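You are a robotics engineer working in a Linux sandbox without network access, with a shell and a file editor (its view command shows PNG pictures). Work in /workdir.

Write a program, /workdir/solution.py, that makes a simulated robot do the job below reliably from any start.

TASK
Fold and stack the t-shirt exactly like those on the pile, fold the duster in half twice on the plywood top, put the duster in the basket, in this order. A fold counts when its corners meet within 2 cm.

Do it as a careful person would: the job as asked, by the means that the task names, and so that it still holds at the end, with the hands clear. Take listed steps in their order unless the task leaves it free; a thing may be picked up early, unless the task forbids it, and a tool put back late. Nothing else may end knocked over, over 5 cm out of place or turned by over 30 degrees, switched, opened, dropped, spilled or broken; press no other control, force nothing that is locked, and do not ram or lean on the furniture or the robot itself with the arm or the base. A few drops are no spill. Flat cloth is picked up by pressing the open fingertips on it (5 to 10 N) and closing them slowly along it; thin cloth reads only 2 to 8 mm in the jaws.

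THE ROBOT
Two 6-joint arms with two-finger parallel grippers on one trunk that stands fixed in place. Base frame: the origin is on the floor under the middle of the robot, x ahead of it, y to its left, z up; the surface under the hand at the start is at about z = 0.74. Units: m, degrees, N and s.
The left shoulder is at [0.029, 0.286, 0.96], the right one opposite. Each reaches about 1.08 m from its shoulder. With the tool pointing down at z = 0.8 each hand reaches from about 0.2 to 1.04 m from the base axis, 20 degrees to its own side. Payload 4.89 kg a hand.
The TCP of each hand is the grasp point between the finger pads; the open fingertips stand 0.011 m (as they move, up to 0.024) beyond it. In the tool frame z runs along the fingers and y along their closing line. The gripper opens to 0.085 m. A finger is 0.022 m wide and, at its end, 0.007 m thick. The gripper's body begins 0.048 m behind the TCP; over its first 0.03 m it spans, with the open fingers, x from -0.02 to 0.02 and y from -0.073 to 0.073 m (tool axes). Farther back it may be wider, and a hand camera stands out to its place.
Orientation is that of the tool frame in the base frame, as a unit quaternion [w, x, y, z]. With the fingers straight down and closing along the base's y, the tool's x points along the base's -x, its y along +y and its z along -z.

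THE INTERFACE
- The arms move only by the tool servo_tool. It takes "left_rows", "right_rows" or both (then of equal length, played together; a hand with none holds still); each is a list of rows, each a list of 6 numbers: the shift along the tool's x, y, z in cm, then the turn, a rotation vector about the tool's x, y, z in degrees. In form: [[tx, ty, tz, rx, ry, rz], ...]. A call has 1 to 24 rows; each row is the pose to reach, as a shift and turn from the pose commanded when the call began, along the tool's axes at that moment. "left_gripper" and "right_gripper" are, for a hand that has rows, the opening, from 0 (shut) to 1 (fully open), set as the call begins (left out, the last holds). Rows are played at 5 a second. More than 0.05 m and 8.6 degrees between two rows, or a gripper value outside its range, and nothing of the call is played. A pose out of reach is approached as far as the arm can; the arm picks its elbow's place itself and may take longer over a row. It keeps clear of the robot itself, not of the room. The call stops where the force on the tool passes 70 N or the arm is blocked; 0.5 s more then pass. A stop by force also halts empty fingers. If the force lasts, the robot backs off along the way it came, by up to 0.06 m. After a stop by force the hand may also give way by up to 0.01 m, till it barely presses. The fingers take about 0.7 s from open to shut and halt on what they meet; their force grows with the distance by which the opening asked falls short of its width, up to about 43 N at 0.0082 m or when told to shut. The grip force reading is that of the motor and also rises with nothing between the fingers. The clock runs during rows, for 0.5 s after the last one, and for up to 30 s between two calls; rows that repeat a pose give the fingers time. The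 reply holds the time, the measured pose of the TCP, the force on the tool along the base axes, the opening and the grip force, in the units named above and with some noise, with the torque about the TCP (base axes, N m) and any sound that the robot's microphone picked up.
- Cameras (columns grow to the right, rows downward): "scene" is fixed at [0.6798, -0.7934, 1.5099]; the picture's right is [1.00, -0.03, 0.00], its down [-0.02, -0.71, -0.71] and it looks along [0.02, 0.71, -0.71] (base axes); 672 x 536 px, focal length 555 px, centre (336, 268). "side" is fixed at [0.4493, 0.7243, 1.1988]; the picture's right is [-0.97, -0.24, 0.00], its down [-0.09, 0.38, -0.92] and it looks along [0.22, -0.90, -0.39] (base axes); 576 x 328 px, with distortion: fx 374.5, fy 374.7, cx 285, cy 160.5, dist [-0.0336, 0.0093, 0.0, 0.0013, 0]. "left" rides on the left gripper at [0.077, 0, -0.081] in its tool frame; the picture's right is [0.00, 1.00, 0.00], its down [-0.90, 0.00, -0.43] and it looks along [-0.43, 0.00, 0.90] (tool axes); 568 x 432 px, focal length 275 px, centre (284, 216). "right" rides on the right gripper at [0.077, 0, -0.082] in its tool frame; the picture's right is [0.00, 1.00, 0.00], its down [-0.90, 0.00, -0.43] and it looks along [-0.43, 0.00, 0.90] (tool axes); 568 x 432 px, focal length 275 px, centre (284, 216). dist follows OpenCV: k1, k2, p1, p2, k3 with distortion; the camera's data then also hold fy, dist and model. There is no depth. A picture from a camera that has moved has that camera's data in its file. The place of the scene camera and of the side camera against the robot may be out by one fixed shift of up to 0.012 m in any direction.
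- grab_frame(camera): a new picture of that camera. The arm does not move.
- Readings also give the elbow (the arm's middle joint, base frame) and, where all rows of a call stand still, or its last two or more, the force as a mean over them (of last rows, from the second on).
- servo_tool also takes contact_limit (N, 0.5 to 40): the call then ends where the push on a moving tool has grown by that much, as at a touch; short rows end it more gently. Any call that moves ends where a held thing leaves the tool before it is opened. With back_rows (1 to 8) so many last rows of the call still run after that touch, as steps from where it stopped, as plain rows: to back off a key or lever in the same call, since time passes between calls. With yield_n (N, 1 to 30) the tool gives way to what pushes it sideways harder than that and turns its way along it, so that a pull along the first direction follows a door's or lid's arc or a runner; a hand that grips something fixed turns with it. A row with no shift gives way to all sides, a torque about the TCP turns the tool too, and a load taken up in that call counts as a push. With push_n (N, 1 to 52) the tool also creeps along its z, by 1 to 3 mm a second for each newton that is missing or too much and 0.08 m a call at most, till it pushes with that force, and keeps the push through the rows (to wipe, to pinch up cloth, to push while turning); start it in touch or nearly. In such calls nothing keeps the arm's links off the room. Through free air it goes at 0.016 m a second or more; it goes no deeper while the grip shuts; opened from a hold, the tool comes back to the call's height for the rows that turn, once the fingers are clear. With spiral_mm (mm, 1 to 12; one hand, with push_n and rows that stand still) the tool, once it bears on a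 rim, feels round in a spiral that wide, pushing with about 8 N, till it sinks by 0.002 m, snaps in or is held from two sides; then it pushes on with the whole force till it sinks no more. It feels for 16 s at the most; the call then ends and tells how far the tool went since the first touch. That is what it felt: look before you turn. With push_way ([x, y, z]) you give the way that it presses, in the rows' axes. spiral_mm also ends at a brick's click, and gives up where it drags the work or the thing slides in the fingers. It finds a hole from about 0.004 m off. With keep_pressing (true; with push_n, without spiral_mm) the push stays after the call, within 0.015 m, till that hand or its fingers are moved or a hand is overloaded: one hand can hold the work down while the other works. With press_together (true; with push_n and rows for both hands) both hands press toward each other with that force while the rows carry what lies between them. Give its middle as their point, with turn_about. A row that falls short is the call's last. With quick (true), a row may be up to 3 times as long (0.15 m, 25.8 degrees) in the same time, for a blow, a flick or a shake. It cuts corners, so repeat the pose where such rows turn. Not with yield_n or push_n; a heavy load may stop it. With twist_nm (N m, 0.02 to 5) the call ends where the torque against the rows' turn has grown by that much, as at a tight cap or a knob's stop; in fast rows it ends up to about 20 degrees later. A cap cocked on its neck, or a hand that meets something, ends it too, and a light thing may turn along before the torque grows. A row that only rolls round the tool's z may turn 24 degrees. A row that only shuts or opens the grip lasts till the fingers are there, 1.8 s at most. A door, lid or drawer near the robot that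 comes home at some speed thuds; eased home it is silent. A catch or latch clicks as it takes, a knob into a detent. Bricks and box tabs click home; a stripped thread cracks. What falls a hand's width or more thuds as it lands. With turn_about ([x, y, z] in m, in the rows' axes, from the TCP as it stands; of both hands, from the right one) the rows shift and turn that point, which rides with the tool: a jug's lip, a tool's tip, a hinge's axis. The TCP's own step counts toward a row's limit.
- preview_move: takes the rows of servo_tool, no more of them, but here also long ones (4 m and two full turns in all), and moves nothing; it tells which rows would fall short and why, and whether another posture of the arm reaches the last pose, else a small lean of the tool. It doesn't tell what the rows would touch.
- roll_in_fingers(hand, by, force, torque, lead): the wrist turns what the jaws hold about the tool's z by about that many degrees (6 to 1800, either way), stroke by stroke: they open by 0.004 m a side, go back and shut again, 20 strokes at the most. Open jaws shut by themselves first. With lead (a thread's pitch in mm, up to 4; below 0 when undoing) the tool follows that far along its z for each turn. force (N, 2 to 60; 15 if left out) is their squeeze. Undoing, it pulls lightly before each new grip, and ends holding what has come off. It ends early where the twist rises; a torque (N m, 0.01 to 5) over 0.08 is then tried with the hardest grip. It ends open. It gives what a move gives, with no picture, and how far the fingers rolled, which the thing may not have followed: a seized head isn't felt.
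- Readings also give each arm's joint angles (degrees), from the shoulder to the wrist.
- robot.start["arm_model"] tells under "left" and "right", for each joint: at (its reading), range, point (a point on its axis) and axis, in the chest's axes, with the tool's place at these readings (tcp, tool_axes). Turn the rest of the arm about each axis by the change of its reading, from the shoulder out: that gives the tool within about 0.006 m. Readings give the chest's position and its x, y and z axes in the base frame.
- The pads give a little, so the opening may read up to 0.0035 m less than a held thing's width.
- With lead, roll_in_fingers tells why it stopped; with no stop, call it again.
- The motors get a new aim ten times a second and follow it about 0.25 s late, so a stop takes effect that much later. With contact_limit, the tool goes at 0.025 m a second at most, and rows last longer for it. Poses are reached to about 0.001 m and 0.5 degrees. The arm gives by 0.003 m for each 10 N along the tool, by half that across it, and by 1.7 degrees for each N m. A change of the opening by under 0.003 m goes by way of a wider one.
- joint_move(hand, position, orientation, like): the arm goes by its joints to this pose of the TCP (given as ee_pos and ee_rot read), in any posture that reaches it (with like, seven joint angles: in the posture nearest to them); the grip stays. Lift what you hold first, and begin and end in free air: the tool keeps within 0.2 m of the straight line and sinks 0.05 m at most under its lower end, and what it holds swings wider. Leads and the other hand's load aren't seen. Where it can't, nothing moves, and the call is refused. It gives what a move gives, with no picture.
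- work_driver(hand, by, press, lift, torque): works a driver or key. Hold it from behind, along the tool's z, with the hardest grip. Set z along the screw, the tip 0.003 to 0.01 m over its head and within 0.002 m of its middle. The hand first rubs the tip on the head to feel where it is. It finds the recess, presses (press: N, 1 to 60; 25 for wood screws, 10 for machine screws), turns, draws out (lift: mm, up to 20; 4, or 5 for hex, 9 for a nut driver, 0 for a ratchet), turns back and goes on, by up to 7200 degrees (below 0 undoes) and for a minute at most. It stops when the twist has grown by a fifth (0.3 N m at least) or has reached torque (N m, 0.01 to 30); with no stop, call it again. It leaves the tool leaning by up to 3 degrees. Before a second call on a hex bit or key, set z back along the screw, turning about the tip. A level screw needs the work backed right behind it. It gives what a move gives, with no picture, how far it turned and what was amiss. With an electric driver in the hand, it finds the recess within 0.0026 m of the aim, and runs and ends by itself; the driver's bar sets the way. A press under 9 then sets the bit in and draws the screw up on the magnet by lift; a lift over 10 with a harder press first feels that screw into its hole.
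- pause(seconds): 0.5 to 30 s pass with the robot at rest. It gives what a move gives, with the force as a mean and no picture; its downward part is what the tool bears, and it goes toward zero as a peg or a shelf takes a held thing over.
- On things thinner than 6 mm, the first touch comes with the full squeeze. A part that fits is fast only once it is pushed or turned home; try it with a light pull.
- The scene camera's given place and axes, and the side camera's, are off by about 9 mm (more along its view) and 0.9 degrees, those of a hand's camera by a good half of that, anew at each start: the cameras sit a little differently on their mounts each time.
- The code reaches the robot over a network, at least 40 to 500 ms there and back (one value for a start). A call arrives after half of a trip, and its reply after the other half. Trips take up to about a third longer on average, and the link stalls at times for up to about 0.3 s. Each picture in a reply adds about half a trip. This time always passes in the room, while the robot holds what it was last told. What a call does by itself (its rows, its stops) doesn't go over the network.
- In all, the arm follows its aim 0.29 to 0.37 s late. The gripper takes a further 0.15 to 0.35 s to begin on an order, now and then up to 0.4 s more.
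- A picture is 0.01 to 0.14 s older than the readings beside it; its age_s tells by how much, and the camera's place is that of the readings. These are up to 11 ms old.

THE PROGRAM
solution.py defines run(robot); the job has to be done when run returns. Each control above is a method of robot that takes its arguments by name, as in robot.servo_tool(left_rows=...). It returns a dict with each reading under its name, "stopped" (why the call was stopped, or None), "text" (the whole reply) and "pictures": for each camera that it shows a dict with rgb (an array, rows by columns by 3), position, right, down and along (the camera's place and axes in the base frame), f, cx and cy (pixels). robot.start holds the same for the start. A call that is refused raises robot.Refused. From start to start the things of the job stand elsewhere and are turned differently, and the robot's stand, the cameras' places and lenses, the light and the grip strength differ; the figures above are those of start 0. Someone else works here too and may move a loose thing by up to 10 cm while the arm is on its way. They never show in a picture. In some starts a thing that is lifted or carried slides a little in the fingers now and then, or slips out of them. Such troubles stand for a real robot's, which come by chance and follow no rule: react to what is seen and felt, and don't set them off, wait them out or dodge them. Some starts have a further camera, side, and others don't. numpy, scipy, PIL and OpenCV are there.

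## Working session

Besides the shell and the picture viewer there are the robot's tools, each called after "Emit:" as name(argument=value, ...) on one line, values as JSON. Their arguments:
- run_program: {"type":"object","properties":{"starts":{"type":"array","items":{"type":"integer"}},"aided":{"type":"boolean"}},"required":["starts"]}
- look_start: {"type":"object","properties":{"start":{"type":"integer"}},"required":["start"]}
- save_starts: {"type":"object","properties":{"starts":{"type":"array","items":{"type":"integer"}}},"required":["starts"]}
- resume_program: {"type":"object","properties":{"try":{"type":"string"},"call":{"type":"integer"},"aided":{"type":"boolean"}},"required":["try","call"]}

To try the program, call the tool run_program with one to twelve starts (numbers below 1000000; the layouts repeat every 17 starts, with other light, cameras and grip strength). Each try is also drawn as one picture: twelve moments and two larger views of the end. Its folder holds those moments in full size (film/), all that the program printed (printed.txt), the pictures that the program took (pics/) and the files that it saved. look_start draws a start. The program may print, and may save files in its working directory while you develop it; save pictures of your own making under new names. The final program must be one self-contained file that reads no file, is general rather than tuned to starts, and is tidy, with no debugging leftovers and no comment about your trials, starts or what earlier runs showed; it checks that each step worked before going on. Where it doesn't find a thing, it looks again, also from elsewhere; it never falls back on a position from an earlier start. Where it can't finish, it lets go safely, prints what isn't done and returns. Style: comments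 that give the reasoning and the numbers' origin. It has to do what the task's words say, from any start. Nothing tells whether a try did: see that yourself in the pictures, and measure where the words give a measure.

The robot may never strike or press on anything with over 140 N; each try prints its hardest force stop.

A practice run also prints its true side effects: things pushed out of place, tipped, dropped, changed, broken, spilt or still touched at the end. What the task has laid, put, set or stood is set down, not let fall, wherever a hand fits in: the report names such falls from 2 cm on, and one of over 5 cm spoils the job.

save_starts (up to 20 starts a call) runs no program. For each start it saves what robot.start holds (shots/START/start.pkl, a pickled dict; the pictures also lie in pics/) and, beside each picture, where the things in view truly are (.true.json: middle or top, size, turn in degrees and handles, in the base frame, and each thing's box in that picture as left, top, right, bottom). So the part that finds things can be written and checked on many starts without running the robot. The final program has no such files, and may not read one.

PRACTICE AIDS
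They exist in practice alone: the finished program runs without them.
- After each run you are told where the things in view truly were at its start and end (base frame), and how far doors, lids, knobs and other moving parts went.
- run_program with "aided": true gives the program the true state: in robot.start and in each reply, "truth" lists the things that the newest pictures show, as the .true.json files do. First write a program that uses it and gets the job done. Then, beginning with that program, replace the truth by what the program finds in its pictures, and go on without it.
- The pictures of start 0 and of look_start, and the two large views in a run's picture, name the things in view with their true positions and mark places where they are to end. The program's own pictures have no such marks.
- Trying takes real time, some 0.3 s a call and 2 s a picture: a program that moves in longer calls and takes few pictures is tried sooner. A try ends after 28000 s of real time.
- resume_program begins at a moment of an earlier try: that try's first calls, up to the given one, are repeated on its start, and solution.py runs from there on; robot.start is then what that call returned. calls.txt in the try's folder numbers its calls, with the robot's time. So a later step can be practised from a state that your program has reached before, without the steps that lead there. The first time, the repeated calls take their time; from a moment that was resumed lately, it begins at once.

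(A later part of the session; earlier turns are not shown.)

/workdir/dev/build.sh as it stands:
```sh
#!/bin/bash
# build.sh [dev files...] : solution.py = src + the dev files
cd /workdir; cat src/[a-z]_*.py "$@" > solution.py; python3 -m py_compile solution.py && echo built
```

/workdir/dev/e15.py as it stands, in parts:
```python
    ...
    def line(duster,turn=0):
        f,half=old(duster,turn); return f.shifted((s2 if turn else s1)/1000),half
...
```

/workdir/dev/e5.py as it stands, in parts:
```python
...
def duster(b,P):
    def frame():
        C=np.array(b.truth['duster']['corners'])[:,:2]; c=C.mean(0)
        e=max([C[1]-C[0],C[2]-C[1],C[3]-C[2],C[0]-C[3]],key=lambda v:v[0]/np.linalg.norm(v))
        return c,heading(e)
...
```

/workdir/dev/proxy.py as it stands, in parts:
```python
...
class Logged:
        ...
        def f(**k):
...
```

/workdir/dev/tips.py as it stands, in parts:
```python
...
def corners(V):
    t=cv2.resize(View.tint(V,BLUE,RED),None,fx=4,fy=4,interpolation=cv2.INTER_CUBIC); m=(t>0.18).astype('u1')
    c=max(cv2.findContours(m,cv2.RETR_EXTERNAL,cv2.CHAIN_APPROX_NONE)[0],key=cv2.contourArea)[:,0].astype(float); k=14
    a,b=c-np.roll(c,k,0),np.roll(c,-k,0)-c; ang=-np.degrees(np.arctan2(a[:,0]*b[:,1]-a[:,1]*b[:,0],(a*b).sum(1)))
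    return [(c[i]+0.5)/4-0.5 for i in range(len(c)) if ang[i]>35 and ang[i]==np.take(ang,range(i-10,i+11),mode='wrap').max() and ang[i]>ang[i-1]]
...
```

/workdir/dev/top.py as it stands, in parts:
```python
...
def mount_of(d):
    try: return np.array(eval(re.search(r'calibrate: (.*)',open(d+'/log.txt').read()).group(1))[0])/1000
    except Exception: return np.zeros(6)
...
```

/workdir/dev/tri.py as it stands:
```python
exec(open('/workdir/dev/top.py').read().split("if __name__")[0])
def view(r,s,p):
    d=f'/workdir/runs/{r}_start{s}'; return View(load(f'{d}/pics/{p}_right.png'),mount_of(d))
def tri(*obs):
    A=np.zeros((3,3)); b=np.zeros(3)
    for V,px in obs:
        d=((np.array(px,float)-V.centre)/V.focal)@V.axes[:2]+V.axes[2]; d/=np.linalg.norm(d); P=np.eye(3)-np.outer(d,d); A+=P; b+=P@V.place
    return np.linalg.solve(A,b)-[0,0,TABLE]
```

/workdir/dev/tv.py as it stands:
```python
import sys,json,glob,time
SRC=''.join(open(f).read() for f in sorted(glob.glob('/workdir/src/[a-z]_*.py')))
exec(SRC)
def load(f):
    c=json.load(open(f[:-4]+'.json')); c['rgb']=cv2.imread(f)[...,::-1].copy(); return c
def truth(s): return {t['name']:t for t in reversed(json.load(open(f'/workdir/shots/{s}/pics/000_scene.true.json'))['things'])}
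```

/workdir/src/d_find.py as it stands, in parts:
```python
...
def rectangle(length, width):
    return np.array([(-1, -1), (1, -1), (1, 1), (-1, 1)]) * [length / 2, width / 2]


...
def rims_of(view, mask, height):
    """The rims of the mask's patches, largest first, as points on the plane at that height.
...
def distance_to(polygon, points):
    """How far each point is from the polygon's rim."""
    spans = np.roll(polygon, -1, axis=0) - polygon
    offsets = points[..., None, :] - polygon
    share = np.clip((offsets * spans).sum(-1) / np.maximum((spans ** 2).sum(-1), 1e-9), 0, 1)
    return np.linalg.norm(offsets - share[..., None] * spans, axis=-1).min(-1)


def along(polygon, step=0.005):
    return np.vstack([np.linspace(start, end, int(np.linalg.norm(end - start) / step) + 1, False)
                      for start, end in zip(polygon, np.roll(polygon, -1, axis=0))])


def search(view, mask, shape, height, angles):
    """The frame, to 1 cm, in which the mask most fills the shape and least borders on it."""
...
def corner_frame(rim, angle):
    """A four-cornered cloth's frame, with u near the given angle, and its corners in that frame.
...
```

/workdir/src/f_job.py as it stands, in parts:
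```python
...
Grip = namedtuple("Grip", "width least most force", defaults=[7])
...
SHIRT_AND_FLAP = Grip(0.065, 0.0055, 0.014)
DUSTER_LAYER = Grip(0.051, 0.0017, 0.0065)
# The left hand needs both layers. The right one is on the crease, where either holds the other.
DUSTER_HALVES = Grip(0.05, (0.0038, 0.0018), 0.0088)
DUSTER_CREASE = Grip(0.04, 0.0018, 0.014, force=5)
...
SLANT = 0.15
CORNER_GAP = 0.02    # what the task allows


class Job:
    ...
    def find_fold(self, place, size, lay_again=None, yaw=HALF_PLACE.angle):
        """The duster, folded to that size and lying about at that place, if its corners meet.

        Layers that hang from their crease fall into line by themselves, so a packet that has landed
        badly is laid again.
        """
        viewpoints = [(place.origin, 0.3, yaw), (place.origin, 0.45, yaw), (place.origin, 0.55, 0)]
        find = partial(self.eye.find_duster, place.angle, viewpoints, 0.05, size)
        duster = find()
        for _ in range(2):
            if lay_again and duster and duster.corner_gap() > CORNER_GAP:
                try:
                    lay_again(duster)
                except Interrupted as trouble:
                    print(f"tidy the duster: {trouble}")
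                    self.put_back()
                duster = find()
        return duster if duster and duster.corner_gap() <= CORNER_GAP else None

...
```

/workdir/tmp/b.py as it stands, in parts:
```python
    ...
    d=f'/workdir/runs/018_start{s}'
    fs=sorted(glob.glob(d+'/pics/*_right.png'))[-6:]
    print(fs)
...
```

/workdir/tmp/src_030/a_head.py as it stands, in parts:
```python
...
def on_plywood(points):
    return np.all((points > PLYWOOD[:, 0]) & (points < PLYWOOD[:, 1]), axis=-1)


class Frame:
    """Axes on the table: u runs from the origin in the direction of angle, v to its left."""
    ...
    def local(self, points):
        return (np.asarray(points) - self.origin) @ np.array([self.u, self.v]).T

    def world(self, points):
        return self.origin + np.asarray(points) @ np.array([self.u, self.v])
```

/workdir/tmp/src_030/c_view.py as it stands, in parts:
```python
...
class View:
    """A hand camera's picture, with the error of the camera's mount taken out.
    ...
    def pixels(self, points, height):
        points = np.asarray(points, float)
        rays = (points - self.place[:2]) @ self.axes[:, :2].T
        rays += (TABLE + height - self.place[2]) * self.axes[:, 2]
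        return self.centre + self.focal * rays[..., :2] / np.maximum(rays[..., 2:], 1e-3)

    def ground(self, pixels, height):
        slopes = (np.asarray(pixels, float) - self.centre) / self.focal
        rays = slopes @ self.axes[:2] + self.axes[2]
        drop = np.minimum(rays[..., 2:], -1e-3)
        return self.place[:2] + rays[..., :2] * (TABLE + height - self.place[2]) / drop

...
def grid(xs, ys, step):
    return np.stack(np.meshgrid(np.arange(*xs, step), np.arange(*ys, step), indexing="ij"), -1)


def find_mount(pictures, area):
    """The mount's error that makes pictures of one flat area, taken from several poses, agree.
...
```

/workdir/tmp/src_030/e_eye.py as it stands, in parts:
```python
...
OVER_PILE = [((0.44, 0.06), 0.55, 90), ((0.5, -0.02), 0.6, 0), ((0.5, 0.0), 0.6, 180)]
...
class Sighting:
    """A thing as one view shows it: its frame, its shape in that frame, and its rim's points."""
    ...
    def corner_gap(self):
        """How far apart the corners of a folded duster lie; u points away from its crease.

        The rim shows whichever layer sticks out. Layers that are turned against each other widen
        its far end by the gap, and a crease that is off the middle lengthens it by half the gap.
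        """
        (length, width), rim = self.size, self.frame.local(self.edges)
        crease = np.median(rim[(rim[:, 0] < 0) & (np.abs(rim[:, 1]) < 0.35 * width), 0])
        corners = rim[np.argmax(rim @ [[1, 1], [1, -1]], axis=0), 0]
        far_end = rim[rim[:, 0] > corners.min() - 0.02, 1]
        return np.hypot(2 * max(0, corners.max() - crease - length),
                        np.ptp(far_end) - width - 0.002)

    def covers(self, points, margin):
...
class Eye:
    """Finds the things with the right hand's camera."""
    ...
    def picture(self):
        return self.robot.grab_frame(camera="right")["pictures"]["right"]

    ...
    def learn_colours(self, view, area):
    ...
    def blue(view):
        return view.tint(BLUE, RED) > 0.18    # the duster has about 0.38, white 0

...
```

```bash
cd /workdir; cat dev/top.py | head -30; cat > dev/notch.py <<'E'
"""notches in the folded dusters' rims: python3 dev/notch.py NNN..."""
exec(open('/workdir/dev/tri.py').read())
def notches(rim):
    idx=np.sort(cv2.convexHull(rim.astype('f4'),returnPoints=False).ravel()); out=[]
    for a,b in zip(idx,np.r_[idx[1:],idx[0]+len(rim)]):
        part=np.take(rim,range(a,b+1),axis=0,mode='wrap'); ch=part[-1]-part[0]; n=np.linalg.norm(ch)
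        if n<0.004: continue
        dep=np.abs((part-part[0])@[ch[1],-ch[0]])/n
        k=dep.argmax(); p,q=part[0]-part[k],part[-1]-part[k]
        ang=np.degrees(np.arccos(p@q/np.linalg.norm(p)/np.linalg.norm(q)+0)) if dep.max()>1e-4 else 180
        out.append((dep.max(),n,ang,part[k]))
    return sorted(out,key=lambda x:x[2])
for d in [d for r in sys.argv[1:] for d in sorted(glob.glob(f'/workdir/runs/{r}_start*'))]:
    pics=sorted(f for f in glob.glob(d+'/pics/*.png') if not f.split('/')[-1].startswith('000'))
    L=open(d+'/log.txt').read().split('\n'); k=-1; row=[]
    for i,l in enumerate(L):
        if re.match(r'#\d+ picture',l):
            k+=1; m=re.search(r'find_duster: (\[.*?\]) ([-\d.]+) size \[(0\.14|0\.12).*gap (.*)',L[i+1])
            if m:
                V=View(load(pics[k]),mount_of(d)); rim=rims_of(V,Eye.blue(V),0.007)[0][0]; F=Frame(eval(m.group(1)),float(m.group(2)))
                N=[x for x in notches(F.local(rim)) if x[0]>0.0015]
                n=N[0] if N else (0,0,180,(0,0))
                row.append(f"{m.group(3)[2:]} g{float(m.group(4))*1000:.0f} d{n[0]*1000:.1f} c{n[1]*1000:.0f} a{n[2]:.0f} @{n[3][0]*100:.0f},{n[3][1]*100:.0f}")
    print(d[-12:],' | '.join(row[:4]))
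E
python3 dev/notch.py 025 026 027 028 029 030 031 032
```

```text
"""top-down view of the pile: python3 dev/top.py run:start:pic ..."""
exec(open('/workdir/dev/tv.py').read())
import re
def mount_of(d):
    try: return np.array(eval(re.search(r'calibrate: (.*)',open(d+'/log.txt').read()).group(1))[0])/1000
    except Exception: return np.zeros(6)
def top(f,frame,shape,h,ur,vr,step=0.001):
    d=f.split('/pics')[0]; V=View(load(f),mount_of(d)); G=grid(ur,vr,step)[::-1,::-1]
    im=sample(V.picture['rgb'].astype('f4'),V.pixels(frame.world(G),h)).astype('u1')[...,::-1].copy()
    px=np.c_[(vr[1]-shape[:,1])/step,(ur[1]-shape[:,0])/step]-1; cv2.polylines(im,[np.round(px*16).astype('i4')],True,(0,255,0),1,cv2.LINE_AA,4)
    cv2.putText(im,d[-7:]+f[-14:-10],(5,15),0,0.5,(0,255,255),1); return im
if __name__=='__main__':
    out=[]
    for a in sys.argv[1:]:
        r,s,p=a.split(':'); out.append(top(f'/workdir/runs/{r}_start{s}/pics/{p}_right.png',Frame((0.25,0.09),0.8),FOLDED_SHIRT,0.055,(-0.04,0.42),(-0.21,0.21)))
    while len(out)%4: out.append(0*out[0])
    cv2.imwrite('/workdir/tmp/m.png',np.vstack([np.hstack(out[i:i+4]) for i in range(0,len(out),4)]))
025_start412 12 g1 d6.7 c128 a168 @6,7 | 14 g5 d2.4 c11 a133 @-7,6 | 14 g11 d2.2 c10 a128 @7,-6
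025_start413 12 g2 d6.0 c123 a169 @6,6 | 14 g11 d4.9 c20 a122 @7,-5 | 14 g12 d3.1 c10 a113 @-7,6
025_start414 12 g0 d4.8 c100 a169 @0,-14 | 14 g7 d6.4 c40 a129 @7,-3 | 14 g16 d7.3 c24 a115 @7,5
025_start415 12 g1 d5.0 c121 a170 @6,7 | 14 g7 d2.1 c9 a132 @-7,6 | 14 g12 d3.6 c13 a121 @6,-6
026_start416 12 g2 d5.6 c123 a169 @6,-9 | 14 g11 d2.8 c10 a119 @-7,5 | 14 g9 d2.6 c10 a121 @-7,5 | 14 g9 d2.7 c11 a121 @-7,5
026_start417 12 g2 d5.4 c143 a171 @6,-9 | 14 g8 d2.6 c9 a122 @-7,5 | 14 g9 d1.7 c7 a129 @6,-6 | 14 g9 d2.1 c11 a137 @-7,5
026_start418 12 g1 d5.8 c135 a169 @6,-9 | 14 g10 d3.5 c13 a122 @7,-6 | 14 g9 d2.8 c10 a123 @-7,6 | 14 g9 d2.9 c12 a129 @-7,5
026_start419 12 g1 d6.4 c132 a169 @6,8 | 14 g8 d3.1 c11 a120 @7,-6 | 14 g8 d1.8 c6 a116 @7,-6 | 14 g10 d2.0 c11 a128 @7,6
027_start420 12 g2 d6.0 c128 a169 @6,6 | 14 g4 d2.5 c10 a126 @6,-6 | 14 g9 d3.0 c13 a126 @-7,5 | 14 g10 d2.9 c10 a119 @-7,5
027_start421 12 g1 d5.5 c122 a169 @6,8 | 14 g9 d3.5 c12 a117 @7,-6 | 14 g9 d3.3 c11 a119 @-7,6 | 14 g7 d3.2 c14 a128 @-7,5
027_start422 12 g2 d6.6 c144 a168 @6,-10 | 14 g17 d7.3 c69 a156 @6,-2 | 14 g26 d9.6 c24 a102 @6,6 | 14 g25 d9.8 c24 a99 @6,6
027_start423 12 g1 d2.6 c21 a151 @-4,14 | 14 g37 d17.7 c49 a105 @4,7 | 14 g54 d19.9 c72 a114 @3,7 | 14 g52 d20.2 c71 a111 @3,7
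028_start422 12 g1 d5.9 c119 a169 @6,8 | 14 g14 d2.4 c9 a126 @-7,6
028_start423 12 g0 d18.8 c260 a146 @-4,10 | 14 g20 d3.2 c17 a139 @-6,6
028_start424 12 g2 d13.2 c273 a153 @-5,11 | 14 g9 d3.5 c14 a123 @-7,5
028_start425 12 g2 d6.3 c133 a169 @6,7 | 14 g22 d10.0 c33 a110 @7,5
029_start440 12 g1 d5.7 c126 a170 @6,-8 | 14 g8 d2.8 c11 a124 @-7,6
029_start441 12 g1 d16.2 c266 a148 @-4,11 | 14 g4 d4.0 c17 a119 @7,5
029_start457 12 g0 d5.4 c120 a169 @6,-10 | 14 g8 d2.6 c9 a119 @-7,6
029_start458 12 g0 d5.7 c122 a169 @6,7 | 14 g8 d3.1 c13 a126 @6,-6
030_start442 12 g0 d6.2 c128 a169 @6,8 | 14 g8 d2.0 c9 a121 @-7,5 | 14 g7 d2.3 c10 a131 @-7,6
030_start443 12 g2 d5.6 c130 a170 @6,6 | 14 g6 d2.7 c13 a136 @-7,5 | 14 g11 d2.6 c13 a137 @7,-6
030_start450 12 g3 d5.9 c129 a169 @6,7 | 14 g3 d3.0 c11 a122 @-7,5 | 14 g12 d5.4 c19 a112 @7,5
030_start474 12 g2 d15.4 c258 a149 @-5,11 | 14 g4 d3.1 c12 a120 @7,6 | 14 g8 d2.2 c12 a123 @7,6
031_start476 12 g1 d5.8 c130 a170 @6,-9 | 14 g9 d3.0 c11 a122 @6,-6 | 14 g9 d2.7 c12 a125 @-7,5
031_start477 12 g9 d8.6 c39 a122 @0,-14 | 14 g13 d5.6 c34 a121 @4,6 | 14 g27 d6.5 c19 a106 @-7,5
031_start478 12 g8 d21.8 c55 a91 @1,-13 | 12 g22 d15.7 c37 a87 @3,-12 | 12 g47 d14.4 c35 a91 @3,-12 | 12 g57 d15.3 c34 a87 @3,-11
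031_start481 12 g3 d11.8 c47 a110 @5,-10 | 14 g17 d7.3 c21 a108 @-7,5 | 14 g13 d10.8 c30 a107 @7,4
031_start484 12 g1 d9.5 c270 a158 @-5,-10 | 14 g3 d1.5 c5 a118 @-7,6 | 14 g8 d1.5 c7 a132 @-7,6
031_start485 12 g1 d5.2 c108 a168 @-1,-14 | 14 g7 d2.5 c10 a126 @-7,6 | 14 g12 d2.7 c9 a106 @-7,6
031_start488 12 g10 d2.5 c14 a131 @6,13 | 12 g9 d1.9 c11 a136 @6,13 | 12 g12 d17.3 c248 a164 @-4,-1 | 12 g26 d28.6 c196 a147 @-3,-0
031_start489 12 g3 d7.1 c17 a101 @4,-14 | 14 g4 d5.3 c17 a106 @7,4 | 14 g18 d4.0 c18 a125 @7,4
032_start496 12 g10 d4.0 c14 a120 @6,-13
032_start497 12 g0 d6.5 c133 a169 @6,8 | 14 g6 d9.1 c27 a108 @7,5 | 14 g30 d3.4 c10 a109 @7,-7
032_start498 12 g0 d5.9 c128 a170 @6,7 | 14 g4 d2.9 c14 a134 @-7,5 | 14 g8 d2.7 c14 a136 @-7,5
032_start499 12 g1 d6.0 c119 a168 @6,7 | 14 g8 d2.8 c13 a134 @7,-6 | 14 g8 d2.6 c12 a132 @-7,6
032_start500 12 g2 d5.0 c130 a171 @6,7 | 14 g8 d2.8 c13 a133 @-7,6 | 14 g9 d2.5 c15 a143 @-7,5
032_start501 12 g5 d13.7 c34 a100 @3,13 | 14 g9 d10.2 c34 a111 @7,4 | 14 g23 d18.4 c58 a111 @7,3
032_start502 12 g1 d5.2 c125 a170 @6,8 | 14 g8 d2.8 c11 a121 @7,-6 | 14 g10 d2.8 c12 a129 @-7,5
032_start503 12 g1 d5.1 c141 a170 @6,-10 | 14 g10 d2.5 c11 a133 @7,-6 | 14 g10 d2.5 c10 a127 @-7,6
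```

```bash
cd /workdir; python3 - <<'E'
import re
def sub(f,a,b):
    s=open(f).read(); assert s.count(a)==1,(f,a,s.count(a)); open(f,'w').write(s.replace(a,b))
sub('src/d_find.py','''def along(polygon, step=0.005):''','''def widest_notch(rim):
    """How wide the rim's widest notch is. Wavy edges are hollow by only 0.05 of their span."""
    tips = np.sort(cv2.convexHull(rim.astype(np.float32), returnPoints=False).ravel())
    widest = 0.0
    for start, end in zip(tips, np.r_[tips[1:], tips[0] + len(rim)]):
        hollow = np.take(rim, range(start, end + 1), axis=0, mode="wrap")
        span = np.linalg.norm(hollow[-1] - hollow[0])
        if distance_to(hollow[[0, -1]], hollow).max() > 0.15 * span:
            widest = max(widest, span)
    return widest


def along(polygon, step=0.005):''')
sub('src/e_eye.py','''        The rim shows whichever layer sticks out. Layers that are turned against each other widen
        its far end by the gap, and a crease that is off the middle lengthens it by half the gap.
''','''        The rim shows whichever layer sticks out. Layers that are turned against each other widen
        its far end by the gap, and a crease that is off the middle lengthens it by half the gap.
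        Where both corners stick out, there is a notch from the one to the other.
''')
sub('src/e_eye.py','''        return np.hypot(2 * max(0, corners.max() - crease - length),
                        np.ptp(far_end) - width - 0.002)
''','''        return max(widest_notch(rim), np.hypot(2 * max(0, corners.max() - crease - length),
                                               np.ptp(far_end) - width - 0.002))
''')
sub('src/f_job.py','''DUSTER_LAYER = Grip(0.051, 0.0017, 0.0065)
''','''# The duster is stiffer, and needs 0.05 between the fingers to rise in one clean pleat.
DUSTER_LAYER = Grip(0.051, 0.0017, 0.004)
''')
sub('src/f_job.py','DUSTER_HALVES = Grip(0.05, ','DUSTER_HALVES = Grip(0.051, ')
sub('src/f_job.py','''CORNER_GAP = 0.02    # what the task allows
''','''CORNER_GAP = 0.02    # what the task allows
SAFE_GAP = 0.017     # less two pixels of the hand's camera, and the height between the corners
''')
sub('src/f_job.py','duster and duster.corner_gap() > CORNER_GAP:','duster and duster.corner_gap() > SAFE_GAP:')
E
cat dev/tv.py; cat > dev/gaps.py <<'E'
"""corner_gap of all saved folded dusters: python3 dev/gaps.py NNN..."""
exec(open('/workdir/dev/tri.py').read())
for d in [d for r in sys.argv[1:] for d in sorted(glob.glob(f'/workdir/runs/{r}_start*'))]:
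    pics=sorted(f for f in glob.glob(d+'/pics/*.png') if not f.split('/')[-1].startswith('000'))
    L=open(d+'/log.txt').read().split('\n'); k=-1; row=[]
    for i,l in enumerate(L):
        if re.match(r'#\d+ picture',l):
            k+=1; m=re.search(r'find_duster: (\[.*?\]) ([-\d.]+) size (\[0\.1[24].*?\]).*gap (.*)',L[i+1])
            if m:
                V=View(load(pics[k]),mount_of(d)); rim=rims_of(V,Eye.blue(V),0.007)[0][0]; F=Frame(eval(m.group(1)),float(m.group(2)))
                S=Sighting(V,None,0,F,rectangle(*eval(m.group(3))),rim)
                row.append(f"{m.group(3)[3:5]}: {float(m.group(4))*1000:.0f}->{S.corner_gap()*1000:.0f}")
    print(d[-12:],' | '.join(row[:5]))
E
python3 dev/gaps.py 025 026 027 028 029 030 031 032
```

```text
import sys,json,glob,time
SRC=''.join(open(f).read() for f in sorted(glob.glob('/workdir/src/[a-z]_*.py')))
exec(SRC)
def load(f):
    c=json.load(open(f[:-4]+'.json')); c['rgb']=cv2.imread(f)[...,::-1].copy(); return c
def truth(s): return {t['name']:t for t in reversed(json.load(open(f'/workdir/shots/{s}/pics/000_scene.true.json'))['things'])}
025_start412 12: 1->4 | 14: 5->11 | 14: 11->11
025_start413 12: 2->2 | 14: 11->20 | 14: 12->12
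025_start414 12: 0->2 | 14: 7->40 | 14: 16->24
025_start415 12: 1->1 | 14: 7->9 | 14: 12->13
026_start416 12: 2->2 | 14: 11->18 | 14: 9->10 | 14: 9->11 | 14: 6->13
026_start417 12: 2->2 | 14: 8->16 | 14: 9->11 | 14: 9->11 | 14: 9->9
026_start418 12: 1->6 | 14: 10->14 | 14: 9->10 | 14: 9->12 | 14: 5->14
026_start419 12: 1->2 | 14: 8->12 | 14: 8->12 | 14: 10->13 | 14: 10->18
027_start420 12: 2->3 | 14: 4->12 | 14: 9->13 | 14: 10->13 | 14: 12->15
027_start421 12: 1->5 | 14: 9->12 | 14: 9->11 | 14: 7->14 | 14: 10->14
027_start422 12: 2->4 | 14: 17->18 | 14: 26->38 | 14: 25->37 | 14: 39->40
027_start423 12: 1->4 | 14: 37->69 | 14: 54->72 | 14: 52->71 | 14: 41->61
028_start422 12: 1->2 | 14: 14->53
028_start423 12: 0->0 | 14: 20->21
028_start424 12: 2->3 | 14: 9->14
028_start425 12: 2->2 | 14: 22->33
029_start440 12: 1->1 | 14: 8->15
029_start441 12: 1->4 | 14: 4->17
029_start457 12: 0->4 | 14: 8->10
029_start458 12: 0->3 | 14: 8->15
030_start442 12: 0->5 | 14: 8->12 | 14: 7->10
030_start443 12: 2->2 | 14: 6->13 | 14: 11->14
030_start450 12: 3->4 | 14: 3->11 | 14: 12->19
030_start474 12: 2->2 | 14: 4->12 | 14: 8->13
031_start476 12: 1->5 | 14: 9->11 | 14: 9->12
031_start477 12: 9->47 | 14: 13->34 | 14: 27->37
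031_start478 12: 8->55 | 12: 22->37 | 12: 47->47 | 12: 57->57 | 12: 102->102
031_start481 12: 3->47 | 14: 17->21 | 14: 13->30
031_start484 12: 1->5 | 14: 3->12 | 14: 8->16
031_start485 12: 1->2 | 14: 7->15 | 14: 12->13
031_start488 12: 10->40 | 12: 9->11 | 12: 12->12 | 12: 26->26 | 12: 37->167
031_start489 12: 3->17 | 14: 4->23 | 14: 18->18
032_start496 12: 10->45
032_start497 12: 0->3 | 14: 6->27 | 14: 30->74
032_start498 12: 0->4 | 14: 4->14 | 14: 8->14
032_start499 12: 1->6 | 14: 8->13 | 14: 8->12
032_start500 12: 2->3 | 14: 8->13 | 14: 9->15
032_start501 12: 5->34 | 14: 9->34 | 14: 23->58
032_start502 12: 1->2 | 14: 8->13 | 14: 10->12
032_start503 12: 1->1 | 14: 10->14 | 14: 10->10
```

```bash
cd /workdir; dev/build.sh; awk 'length>100' solution.py | wc -l; time python3 dev/m7.py 0 2>&1 | tail -15; rm -rf tmp/src_033; cp -r src tmp/src_033
```

```text
built
0
#25 [1s t=47.8] fold_side/carry/go | l [0.357, -0.098, 0.776] | r [0.322, -0.737, 0.776]
      !! pile left: w3 z0.817 [55, 35, 0, 116, 167, 109, 139.0] [-85, 17, 0, 148, 168, 65, 9.0]
#26 [1s t=49.1] fold_side/let_go/go | l [0.357, -0.098, 0.776] | r [0.322, -0.737, 0.776]
      !! pile left: w3 z0.817 [55, 35, 0, 116, 167, 109, 139.0] [-85, 17, 0, 148, 168, 65, 9.0]
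#27 [1s t=50.8] fold_side/let_go/go | l [0.332, -0.097, 0.896] | r [0.297, -0.736, 0.896]
      !! pile left: w3 z0.829 [57, 20, 0, 114, 149, 110, 141.0] [-90, -11, 0, 143, 134, 65, 4.0]
#62 [3s t=122.2] stack/carry/go | l [0.681, 0.16, 1.186] | r [0.68, 0.004, 1.185]
      !! arms: 0.023 w2-cam [11, 24, 0, 54, 79, 88, -80.0] [18, 30, 0, 48, 85, 73, 110.0]
Done: fold and stack the t-shirt
fold the duster once: the fingers get no hold of the cloth
fold the duster once: the fingers get no hold of the cloth
fold the duster once: the fingers get no hold of the cloth
fold the duster once: the fingers get no hold of the cloth
Stopped: couldn't fold the duster once. Not done: fold the duster twice; put the duster in the basket
time 358 calls 184
real	0m7.043s
user	0m6.979s
sys	0m0.353s
```

```bash
cd /workdir; cat dev/m7.py; grep -n "open" dev/mock.py | head
```

```text
"""whole program through the mock: python3 dev/m7.py start [dx dy dangle]"""
import os,sys,json,glob; sys.path.insert(0,'/workdir/dev'); from mock import *
exec(open('/workdir/solution.py').read()); own='Logged' in globals()
if not own: exec(open('/workdir/dev/proxy.py').read())
n=int(sys.argv[1]); os.makedirs(f'/workdir/tmp/mock_start{n}',exist_ok=True); os.chdir(f'/workdir/tmp/mock_start{n}')
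find_mount=lambda *a:np.zeros(6)
T={t['name']:t for c in('scene',) for t in json.load(open(f'/workdir/shots/{n}/pics/000_{c}.true.json'))['things']}
SH={0:((0.595,-0.477),96.9),1:((0.589,-0.448),-90.5),2:((0.605,-0.483),80.5),3:((0.592,-0.436),-91.2),4:((0.598,-0.443),-101),5:((0.605,-0.48),96.3),6:((0.593,-0.48),84.8),7:((0.599,-0.482),98.3),8:((0.6,-0.478),90.7),9:((0.603,-0.438),-90.1),15:((0.593,-0.446),-81.5),16:((0.581,-0.431),-81.1)}
d=[float(a) for a in sys.argv[2:5]] or [0,0,0]
k=Frame(T['wash basket']['top'][:2],T['wash basket']['yaw']+90)
W=dict(shirt=(Frame(np.add(SH[n][0],d[:2]),SH[n][1]+d[2]),FLAT_SHIRT,0.003),duster=(k,rectangle(0.254,0.29),0.006))
O=(235,130,80); B=(60,100,190); PILE=Frame((0.25,0.091),0)
def paint(m):
    return [(PILE.world(FOLDED_SHIRT),0.04,O),(k.world(BASKET),RIM,(200,200,200))]+[(f.world(s),z,c) for (f,s,z),c in((W['shirt'],O),(W['duster'],B))]
m=Mock(n,paint)
def after(name,fn):
    old=getattr(Job,name)
    def new(self,*seen):
        old(self,*seen); fn(self)
    setattr(Job,name,new)
def line(j):
    l,r=j.arms.at['left'][:2],j.arms.at['right'][:2]; return Frame((l+r)/2,heading(l-r)-90)
def near(j):
    up=W['shirt'][0].u[1]>0; f=line(j).shifted(SIDE-0.015,turn=90 if up else -90)
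    W['shirt']=(f,shirt_shape(*((FOLDED_SIDE,OPEN_SIDE) if up else (OPEN_SIDE,FOLDED_SIDE))),0.003)
after('fold_near_side',near)
after('fold_far_side',lambda j:W.update(shirt=(W['shirt'][0],STRIP,0.003)))
after('draw_nearer',lambda j:W.update(shirt=(Frame(line(j).origin,W['shirt'][0].angle).shifted(-0.3*np.sign(W['shirt'][0].u[1])),STRIP,0.003)))
after('stack',lambda j:W.update(shirt=(PILE,FOLDED_SHIRT,0.055)))
after('fold_once',lambda j:W.update(duster=(line(j).shifted(0.06),rectangle(0.127,0.29),0.006)))
after('fold_again',lambda j:W.update(duster=(line(j).shifted(0.07),rectangle(0.145,0.127),0.006)))
after('lay_packet_again',lambda j:W.update(duster=(line(j).shifted(0.07),rectangle(0.145,0.127),0.006)))
after('carry_to_basket',lambda j:W.update(duster=(line(j).shifted(0.07),rectangle(0.145,0.127),0.012)))
m.held=lambda h:0.006
run(m if own else Logged(m)); print('time',round(m.t),'calls',m.n)
os.system(r"grep -B1 '!!' log.txt | grep -v '^--' | sed -E 's/ F\[[^]]*\]//g; s/(\.[0-9]{3})[0-9]+/\1/g; s/\.0,/,/g; s/ o0\.[0-9]+//g' | cut -c1-190")
10:        s.start=pickle.load(open(f'/workdir/shots/{start}/start.pkl','rb')); s.M=s.start['arm_model']; s.paint=paint; s.t=0; s.n=0; s.verbose=verbose
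11:        s.q={h:np.array(s.M[h]['at']) for h in s.M}; s.cmd={h:s.fk(h,s.q[h])[:2] for h in s.M}; s.open={h:0.085 for h in s.M}; s.F={h:[0,0,0] for h in s.M}; s.held=lambda h:0.004; s.hook=None
26:        p,R,pts,axs=s.fk(h,s.q[h]); z=R.apply([0,0,1]); x=R.apply([1,0,0]); y=R.apply([0,1,0]); c=p+0.08*x-0.09*z; w=0.02+s.open[h]/2.8
32:            p,R=s.fk(h,s.q[h])[:2]; r.update({h+'_ee_pos':p.tolist(),h+'_ee_rot':np.roll(R.as_quat(),1).tolist(),h+'_opening':s.open[h],h+'_ft_force':s.F[h],h+'_joint angles':np.round(s.q[h],0).tolist()})
38:            if h+'_gripper' in k: g=k[h+'_gripper']; assert 0<=g<=1; s.open[h]=g*0.085 if g>0 else s.held(h)
```

```bash
cd /workdir; sed -i "s/^m.held=lambda h:0.006/m.held=lambda h:0.003 if W['shirt'][0] is PILE and np.ptp(W['duster'][1][:,0])>0.2 else 0.006/" dev/m7.py; python3 dev/m7.py 0 2>&1 | tail -4; python3 dev/m7.py 1 2>&1 | tail -4
```

```text
Done: fold and stack the t-shirt
Done: fold the duster twice
Done: put the duster in the basket
time 241 calls 90
Done: fold and stack the t-shirt
Done: fold the duster twice
Done: put the duster in the basket
time 255 calls 99
```

Emit:
run_program(starts=[681,682,684,685])

```text
start 681: the program ran to its end; ended at 376 s after 148 calls; force stops 0; side effects: none; picture: runs/033_start681/film.png
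truly, at the start (base frame, m): orange t-shirt middle [0.595, -0.475, 0.742]; duster middle [0.802, 0.1, 0.745]; plywood top top [0.63, -0.675, 0.74], turned -90.0 degrees; wash basket top [0.803, 0.099, 0.744], turned -94.0 degrees; folded orange t-shirt middle [0.434, 0.091, 0.769], turned -89.0 degrees; folded orange t-shirt middle [0.451, 0.096, 0.749], turned -91.0 degrees; basket middle [0.803, 0.099, 0.767], turned -94.0 degrees
truly, at the end (base frame, m): orange t-shirt middle [0.423, 0.095, 0.791]; duster middle [0.586, -0.308, 0.749]; plywood top top [0.63, -0.675, 0.74], turned -90.0 degrees; wash basket top [0.803, 0.099, 0.744], turned -94.0 degrees; folded orange t-shirt middle [0.433, 0.091, 0.769], turned -89.0 degrees; folded orange t-shirt middle [0.451, 0.096, 0.749], turned -91.0 degrees
truly, parts that move: light switch rocker turns from -7 (shut) to 7 (open) degrees: 7 at the start, 7 to 7 on the way, 7 at the end
Done: fold and stack the t-shirt
tidy the duster: the cloth slipped out of the left hand
fold the duster again: it doesn't lie as it should
Stopped: couldn't fold the duster again. Not done: fold the duster twice; put the duster in the basket

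start 682: the program ran to its end; ended at 270 s after 113 calls; force stops 0; side effects: none; picture: runs/033_start682/film.png
truly, at the start (base frame, m): orange t-shirt middle [0.598, -0.445, 0.742]; duster middle [0.845, 0.065, 0.745]; plywood top top [0.63, -0.675, 0.74], turned -90.0 degrees; wash basket top [0.846, 0.063, 0.744], turned -86.0 degrees; folded orange t-shirt middle [0.434, 0.091, 0.769], turned -89.0 degrees; folded orange t-shirt middle [0.451, 0.096, 0.749], turned -91.0 degrees
truly, at the end (base frame, m): orange t-shirt middle [0.424, 0.1, 0.791]; duster middle [0.837, 0.067, 0.748]; plywood top top [0.63, -0.675, 0.74], turned -90.0 degrees; wash basket top [0.846, 0.063, 0.744], turned -86.0 degrees; basket middle [0.846, 0.063, 0.767], turned -86.0 degrees; light switch rocker middle [1.034, 0.0, 1.193], turned to 7.0 degrees (shut -7.0, open 7.0); folded orange t-shirt middle [0.433, 0.091, 0.769], turned -89.0 degrees; folded orange t-shirt middle [0.451, 0.096, 0.749], turned -91.0 degrees
truly, parts that move: light switch rocker turns from -7 (shut) to 7 (open) degrees: 7 at the start, 7 to 7 on the way, 7 at the end
Done: fold and stack the t-shirt
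Done: fold the duster twice
Done: put the duster in the basket

start 684: the program ran to its end; ended at 322 s after 128 calls; force stops 0; side effects: none; picture: runs/033_start684/film.png
truly, at the start (base frame, m): orange t-shirt middle [0.592, -0.475, 0.742]; duster middle [0.818, 0.065, 0.745]; plywood top top [0.63, -0.675, 0.74], turned -90.0 degrees; wash basket top [0.819, 0.064, 0.744], turned -87.0 degrees; basket middle [0.819, 0.064, 0.767], turned -87.0 degrees; folded orange t-shirt middle [0.434, 0.091, 0.769], turned -89.0 degrees
truly, at the end (base frame, m): orange t-shirt middle [0.422, 0.093, 0.792]; duster middle [0.811, 0.066, 0.749]; plywood top top [0.63, -0.675, 0.74], turned -90.0 degrees; wash basket top [0.819, 0.064, 0.744], turned -87.0 degrees; basket middle [0.819, 0.064, 0.767], turned -87.0 degrees; folded orange t-shirt middle [0.433, 0.091, 0.769], turned -89.0 degrees; light switch rocker middle [1.034, 0.0, 1.193], turned to 7.0 degrees (shut -7.0, open 7.0); folded orange t-shirt middle [0.451, 0.096, 0.749], turned -91.0 degrees
truly, parts that move: light switch rocker turns from -7 (shut) to 7 (open) degrees: 7 at the start, 7 to 7 on the way, 7 at the end
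Done: fold and stack the t-shirt
Done: fold the duster twice
Done: put the duster in the basket

start 685: the program ran to its end; ended at 305 s after 114 calls; force stops 0; side effects: none; picture: runs/033_start685/film.png
truly, at the start (base frame, m): orange t-shirt middle [0.594, -0.445, 0.742]; duster middle [0.826, 0.069, 0.745]; plywood top top [0.63, -0.675, 0.74], turned -90.0 degrees; wash basket top [0.827, 0.068, 0.744], turned -92.0 degrees; folded orange t-shirt middle [0.434, 0.091, 0.769], turned -89.0 degrees; folded orange t-shirt middle [0.451, 0.096, 0.749], turned -91.0 degrees; basket middle [0.827, 0.068, 0.767], turned -92.0 degrees
truly, at the end (base frame, m): orange t-shirt middle [0.422, 0.094, 0.792]; duster middle [0.817, 0.072, 0.748]; wash basket top [0.827, 0.068, 0.744], turned -92.0 degrees; basket middle [0.827, 0.068, 0.767], turned -92.0 degrees; light switch rocker middle [1.034, 0.0, 1.193], turned to 7.0 degrees (shut -7.0, open 7.0); folded orange t-shirt middle [0.433, 0.091, 0.769], turned -89.0 degrees; folded orange t-shirt middle [0.451, 0.096, 0.749], turned -91.0 degrees
truly, parts that move: light switch rocker turns from -7 (shut) to 7 (open) degrees: 7 at the start, 7 to 7 on the way, 7 at the end
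Done: fold and stack the t-shirt
Done: fold the duster twice
Done: put the duster in the basket
```

```bash
cd /workdir; ls runs/033_start681 runs/033_start681/pics; sed -n '1,200p' runs/033_start681/calls.txt | cut -c1-150 | tail -95; cat dev/pics.py
```

```text
runs/033_start681:
calls.txt
film
film.png
pics
printed.txt
solution.py

runs/033_start681/pics:
000_left.json
000_left.png
000_right.json
000_right.png
000_scene.json
000_scene.png
000_side.json
000_side.png
002_right.json
002_right.png
005_right.json
005_right.png
007_right.json
007_right.png
010_right.json
010_right.png
012_right.json
012_right.png
015_right.json
015_right.png
018_right.json
018_right.png
020_right.json
020_right.png
023_right.json
023_right.png
039_right.json
039_right.png
041_right.json
041_right.png
057_right.json
057_right.png
059_right.json
059_right.png
062_right.json
062_right.png
066_right.json
066_right.png
080_right.json
080_right.png
082_right.json
082_right.png
086_right.json
086_right.png
102_right.json
102_right.png
105_right.json
105_right.png
109_right.json
109_right.png
124_right.json
124_right.png
126_right.json
126_right.png
141_right.json
141_right.png
144_right.json
144_right.png
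159_right.json
159_right.png
161_right.json
161_right.png
174_right.json
174_right.png
177_right.json
177_right.png
179_right.json
179_right.png
181_right.json
181_right.png
54 137.8 s servo_tool
55 139.6 s servo_tool
56 141.9 s servo_tool
57 143.8 s servo_tool
58 147.6 s servo_tool
59 151.4 s servo_tool
60 151.7 s grab_frame
61 156.1 s servo_tool
62 156.4 s grab_frame
63 160.8 s servo_tool
64 164.8 s servo_tool
65 165.1 s grab_frame
66 167.2 s servo_tool
67 169.0 s servo_tool
68 170.4 s servo_tool
69 173.1 s servo_tool
70 175.5 s servo_tool
71 177.5 s servo_tool
72 181.1 s servo_tool
73 186.0 s servo_tool
74 191.9 s servo_tool
75 194.1 s servo_tool
76 196.1 s servo_tool
77 200.3 s servo_tool
78 200.6 s grab_frame
79 205.1 s servo_tool
80 205.3 s grab_frame
81 210.8 s servo_tool
82 216.1 s servo_tool
83 216.4 s grab_frame
84 218.5 s servo_tool
85 220.3 s servo_tool
86 222.9 s servo_tool
87 225.4 s servo_tool
88 227.3 s servo_tool
89 229.8 s servo_tool
90 233.0 s servo_tool
91 235.9 s servo_tool
92 240.0 s servo_tool
93 242.1 s servo_tool
94 244.1 s servo_tool
95 248.9 s servo_tool
96 249.2 s grab_frame
97 254.7 s servo_tool
98 255.0 s grab_frame
99 257.2 s servo_tool
100 258.9 s servo_tool
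101 260.3 s servo_tool
102 262.7 s servo_tool
103 264.9 s servo_tool
104 266.8 s servo_tool
105 268.6 s servo_tool
106 271.9 s servo_tool
107 276.2 s servo_tool
108 278.4 s servo_tool
109 280.5 s servo_tool
110 285.5 s servo_tool
111 285.8 s grab_frame
112 291.3 s servo_tool
113 291.6 s grab_frame
114 293.8 s servo_tool
115 295.6 s servo_tool
116 301.9 s servo_tool
117 308.0 s servo_tool
118 309.8 s servo_tool
119 312.2 s servo_tool
120 313.8 s servo_tool
121 315.4 s servo_tool
122 316.7 s servo_tool
123 319.3 s servo_tool
124 321.4 s servo_tool
125 326.4 s servo_tool
126 326.7 s grab_frame
127 332.0 s servo_tool
128 332.3 s grab_frame
129 334.5 s servo_tool
130 336.2 s servo_tool
131 338.6 s servo_tool
132 341.2 s servo_tool
133 343.2 s servo_tool
134 345.1 s servo_tool
135 348.5 s servo_tool
136 352.9 s servo_tool
137 355.4 s servo_tool
138 357.5 s servo_tool
139 362.5 s servo_tool
140 362.8 s grab_frame
141 364.7 s servo_tool
142 365.0 s grab_frame
143 367.5 s servo_tool
144 367.9 s grab_frame
145 371.4 s servo_tool
146 371.8 s grab_frame
147 374.3 s servo_tool
148 375.7 s servo_tool
"""list picture files with the log line after each: python3 dev/pics.py 019_start307"""
import sys,re,glob
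d='/workdir/runs/'+sys.argv[1]
pics=sorted(f for f in glob.glob(d+'/pics/*.png') if not f.split('/')[-1].startswith('000'))
L=open(d+'/log.txt').read().split('\n'); k=-1
for i,l in enumerate(L):
    if re.match(r'#\d+ picture',l):
        k+=1; print(pics[k].split('/')[-1][:-4], '' if L[i+1].startswith('#') else L[i+1].strip()[:40],end=' | ')
```

View /workdir/runs/033_start681/film.png

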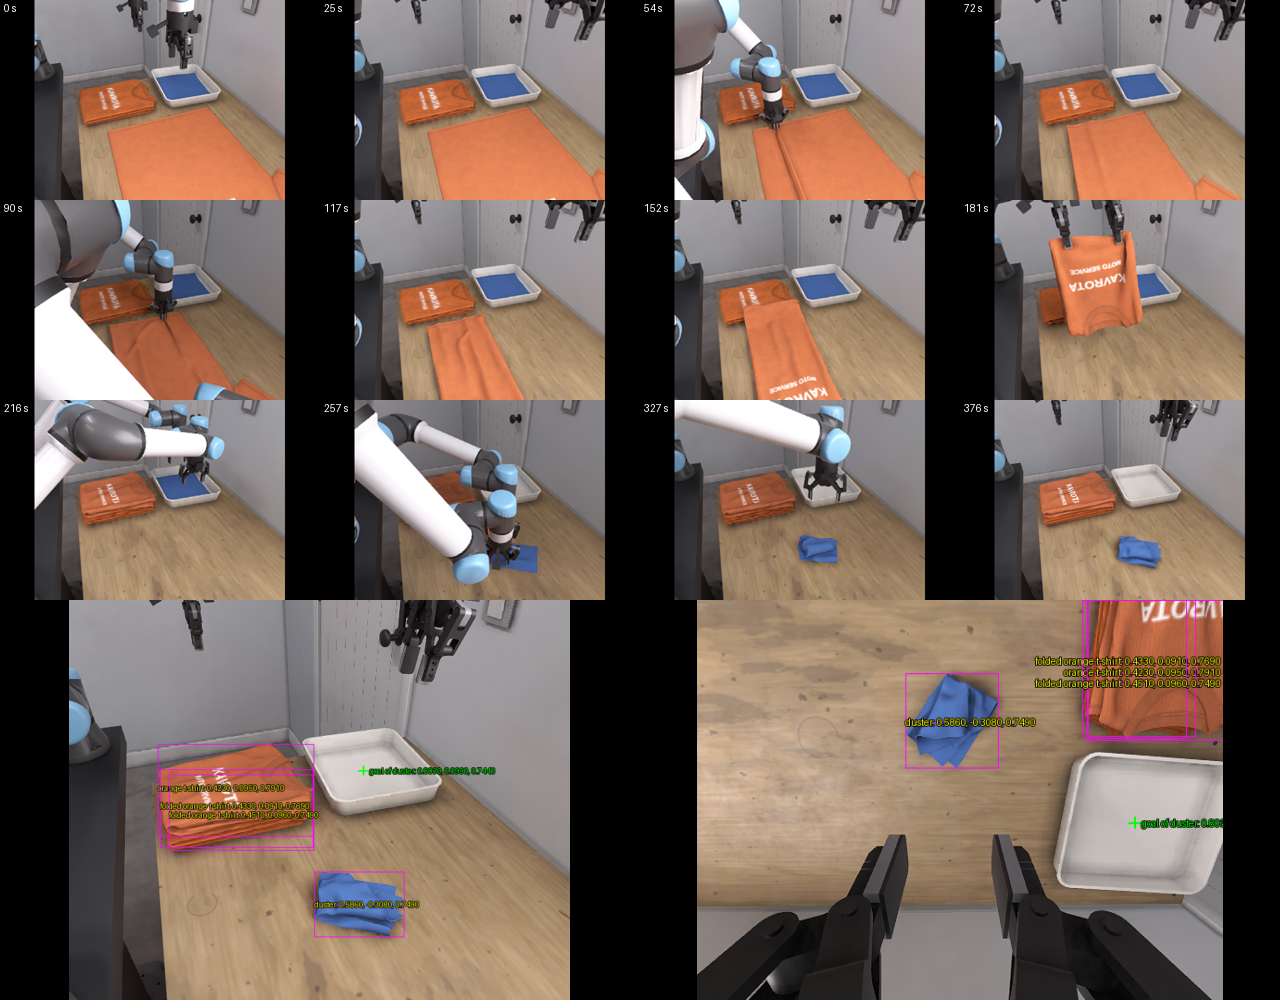

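```bash
cd /workdir; cat > dev/clean.py <<'E'
"""log-free look at clean runs: python3 dev/clean.py duster|stack NNN[_startS]..."""
exec(open('/workdir/dev/tv.py').read())
import os
def pics_of(d): return sorted(f for f in glob.glob(d+'/pics/*_right.png') if not f.split('/')[-1].startswith('000'))
def eye_of(d):
    E=Eye(None,None); P=pics_of(d); area=((0.27, 1.0), (-1.05, -0.2)); E.learn_colours(View(load(P[5])),area); c=f'/workdir/tmp/mount_{os.path.basename(d)}.npy'
    if not os.path.exists(c): np.save(c,find_mount([load(f) for f in P[1:6]],area))
    E.mount=np.load(c); return E
def top(V,frame,h,ur,vr,step,name):
    G=grid(ur,vr,step)[::-1,::-1]; px=V.pixels(frame.world(G),h).astype('f4')
    im=cv2.remap(V.picture['rgb'][...,::-1].copy(),px[...,0],px[...,1],cv2.INTER_CUBIC)
    g=cv2.cvtColor(im,cv2.COLOR_BGR2LAB); g[...,0]=cv2.createCLAHE(2,(2,2)).apply(g[...,0]); im=cv2.cvtColor(g,cv2.COLOR_LAB2BGR)
    for t in np.arange(0,max(im.shape),0.01/step).astype(int): cv2.line(im,(t,0),(t,4),(0,0,255)); cv2.line(im,(0,t),(4,t),(0,0,255))
    cv2.putText(im,name,(8,20),0,0.5,(0,255,255),1); return im
def dirs(): return [d for r in sys.argv[2:] for d in sorted(glob.glob(f'/workdir/runs/{r}*'))]
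def dusters(d):
    E=eye_of(d); flat=None
    for f in pics_of(d)[6:]:
        V=View(load(f),E.mount); rims=[r for r,w in rims_of(V,E.blue(V),0.007) if w and on_plywood(r.mean(0))]
        if not rims or V.place[2]<0.98: continue
        r=rims[0]; a=cv2.contourArea(r.astype('f4')); aim=V.ground(V.centre+[0,-V.focal*np.tan(np.radians(15.5))],0)
        if np.linalg.norm(aim-r.mean(0))>0.09: continue
        if a>0.055: fr,c=corner_frame(r,0); flat=2*np.abs(c).mean(0); continue
        if flat is None: continue
        if a>0.028: ang,size=60,(flat[0]/2,flat[1])
        else: ang,size=(0 if r.mean(0)[1]>-0.1 else -30),(flat[1]/2,flat[0]/2)
        fr,c=corner_frame(r,ang); yield f,V,Sighting(V,None,0.007,fr,rectangle(*size),r)
def save(rows):
    w=max(sum(i.shape[1] for i in r) for r in rows); out=[]
    for r in rows:
        h=max(i.shape[0] for i in r); x=np.hstack([np.pad(i,((0,h-i.shape[0]),(0,0),(0,0))) for i in r]); out.append(np.pad(x,((0,0),(0,w-x.shape[1]),(0,0))))
    cv2.imwrite('/workdir/tmp/m.png',np.vstack(out))
if __name__=='__main__' and sys.argv[1]=='duster':
    rows=[]
    for d in dirs():
        row=[]; txt=[]
        for f,V,S in dusters(d):
            n=f.split('/')[-1][:3]; w=0.16 if S.size[1]>0.2 else 0.085; txt.append(f"{n}: {S.corner_gap()*1000:.0f}")
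            row.append(top(V,S.frame,0.007,(-0.09,0.09),(-w,w),0.0006,f"{d[-3:]}/{n} {S.corner_gap()*1000:.0f}mm"))
        print(d[-12:],np.round(eye_of(d).mount*1000,1).tolist(),' | '.join(txt)); rows.append(row[:6])
    save([r for r in rows if r])
if __name__=='__main__' and sys.argv[1]=='stack':
    out=[]
    for d in dirs():
        E=eye_of(d); got=[]
        for f in pics_of(d)[6:]:
            V=View(load(f),E.mount); aim=V.ground(V.centre+[0,-V.focal*np.tan(np.radians(15.5))],0)
            if np.linalg.norm(aim-OVER_PILE[0][0])<0.03: got.append((f,V))
        for (f,V),h in ((got[0],0.04),(got[-1],0.055)):
            if h>0.05 or not out: out.append(top(V,Frame((0.25,0.09),0.8),h,(-0.04,0.42),(-0.21,0.21),0.001,d[-3:]+'/'+f.split('/')[-1][:3]))
    save([out[i:i+4] for i in range(0,len(out),4)])
E
time python3 dev/clean.py duster 033
```

```text
033_start681 [4.1, 0.5, 8.6, 3.8, -6.3, -6.8] 124: 5 | 141: 19 | 159: 17 | 174: 50 | 177: 49 | 179: 49 | 181: 48
033_start682 [0.4, -3.6, 1.2, 1.4, -3.9, 3.5] 104: 3 | 121: 17 | 142: 15
033_start684 [0.9, -1.6, -8.3, 11.2, -7.3, -16.1] 122: 1 | 139: 14 | 159: 17
033_start685 [-0.0, -0.3, 5.0, 10.9, 6.9, -3.4] 107: 2 | 125: 16 | 146: 13
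real	0m25.795s
user	0m32.232s
sys	0m1.531s
```

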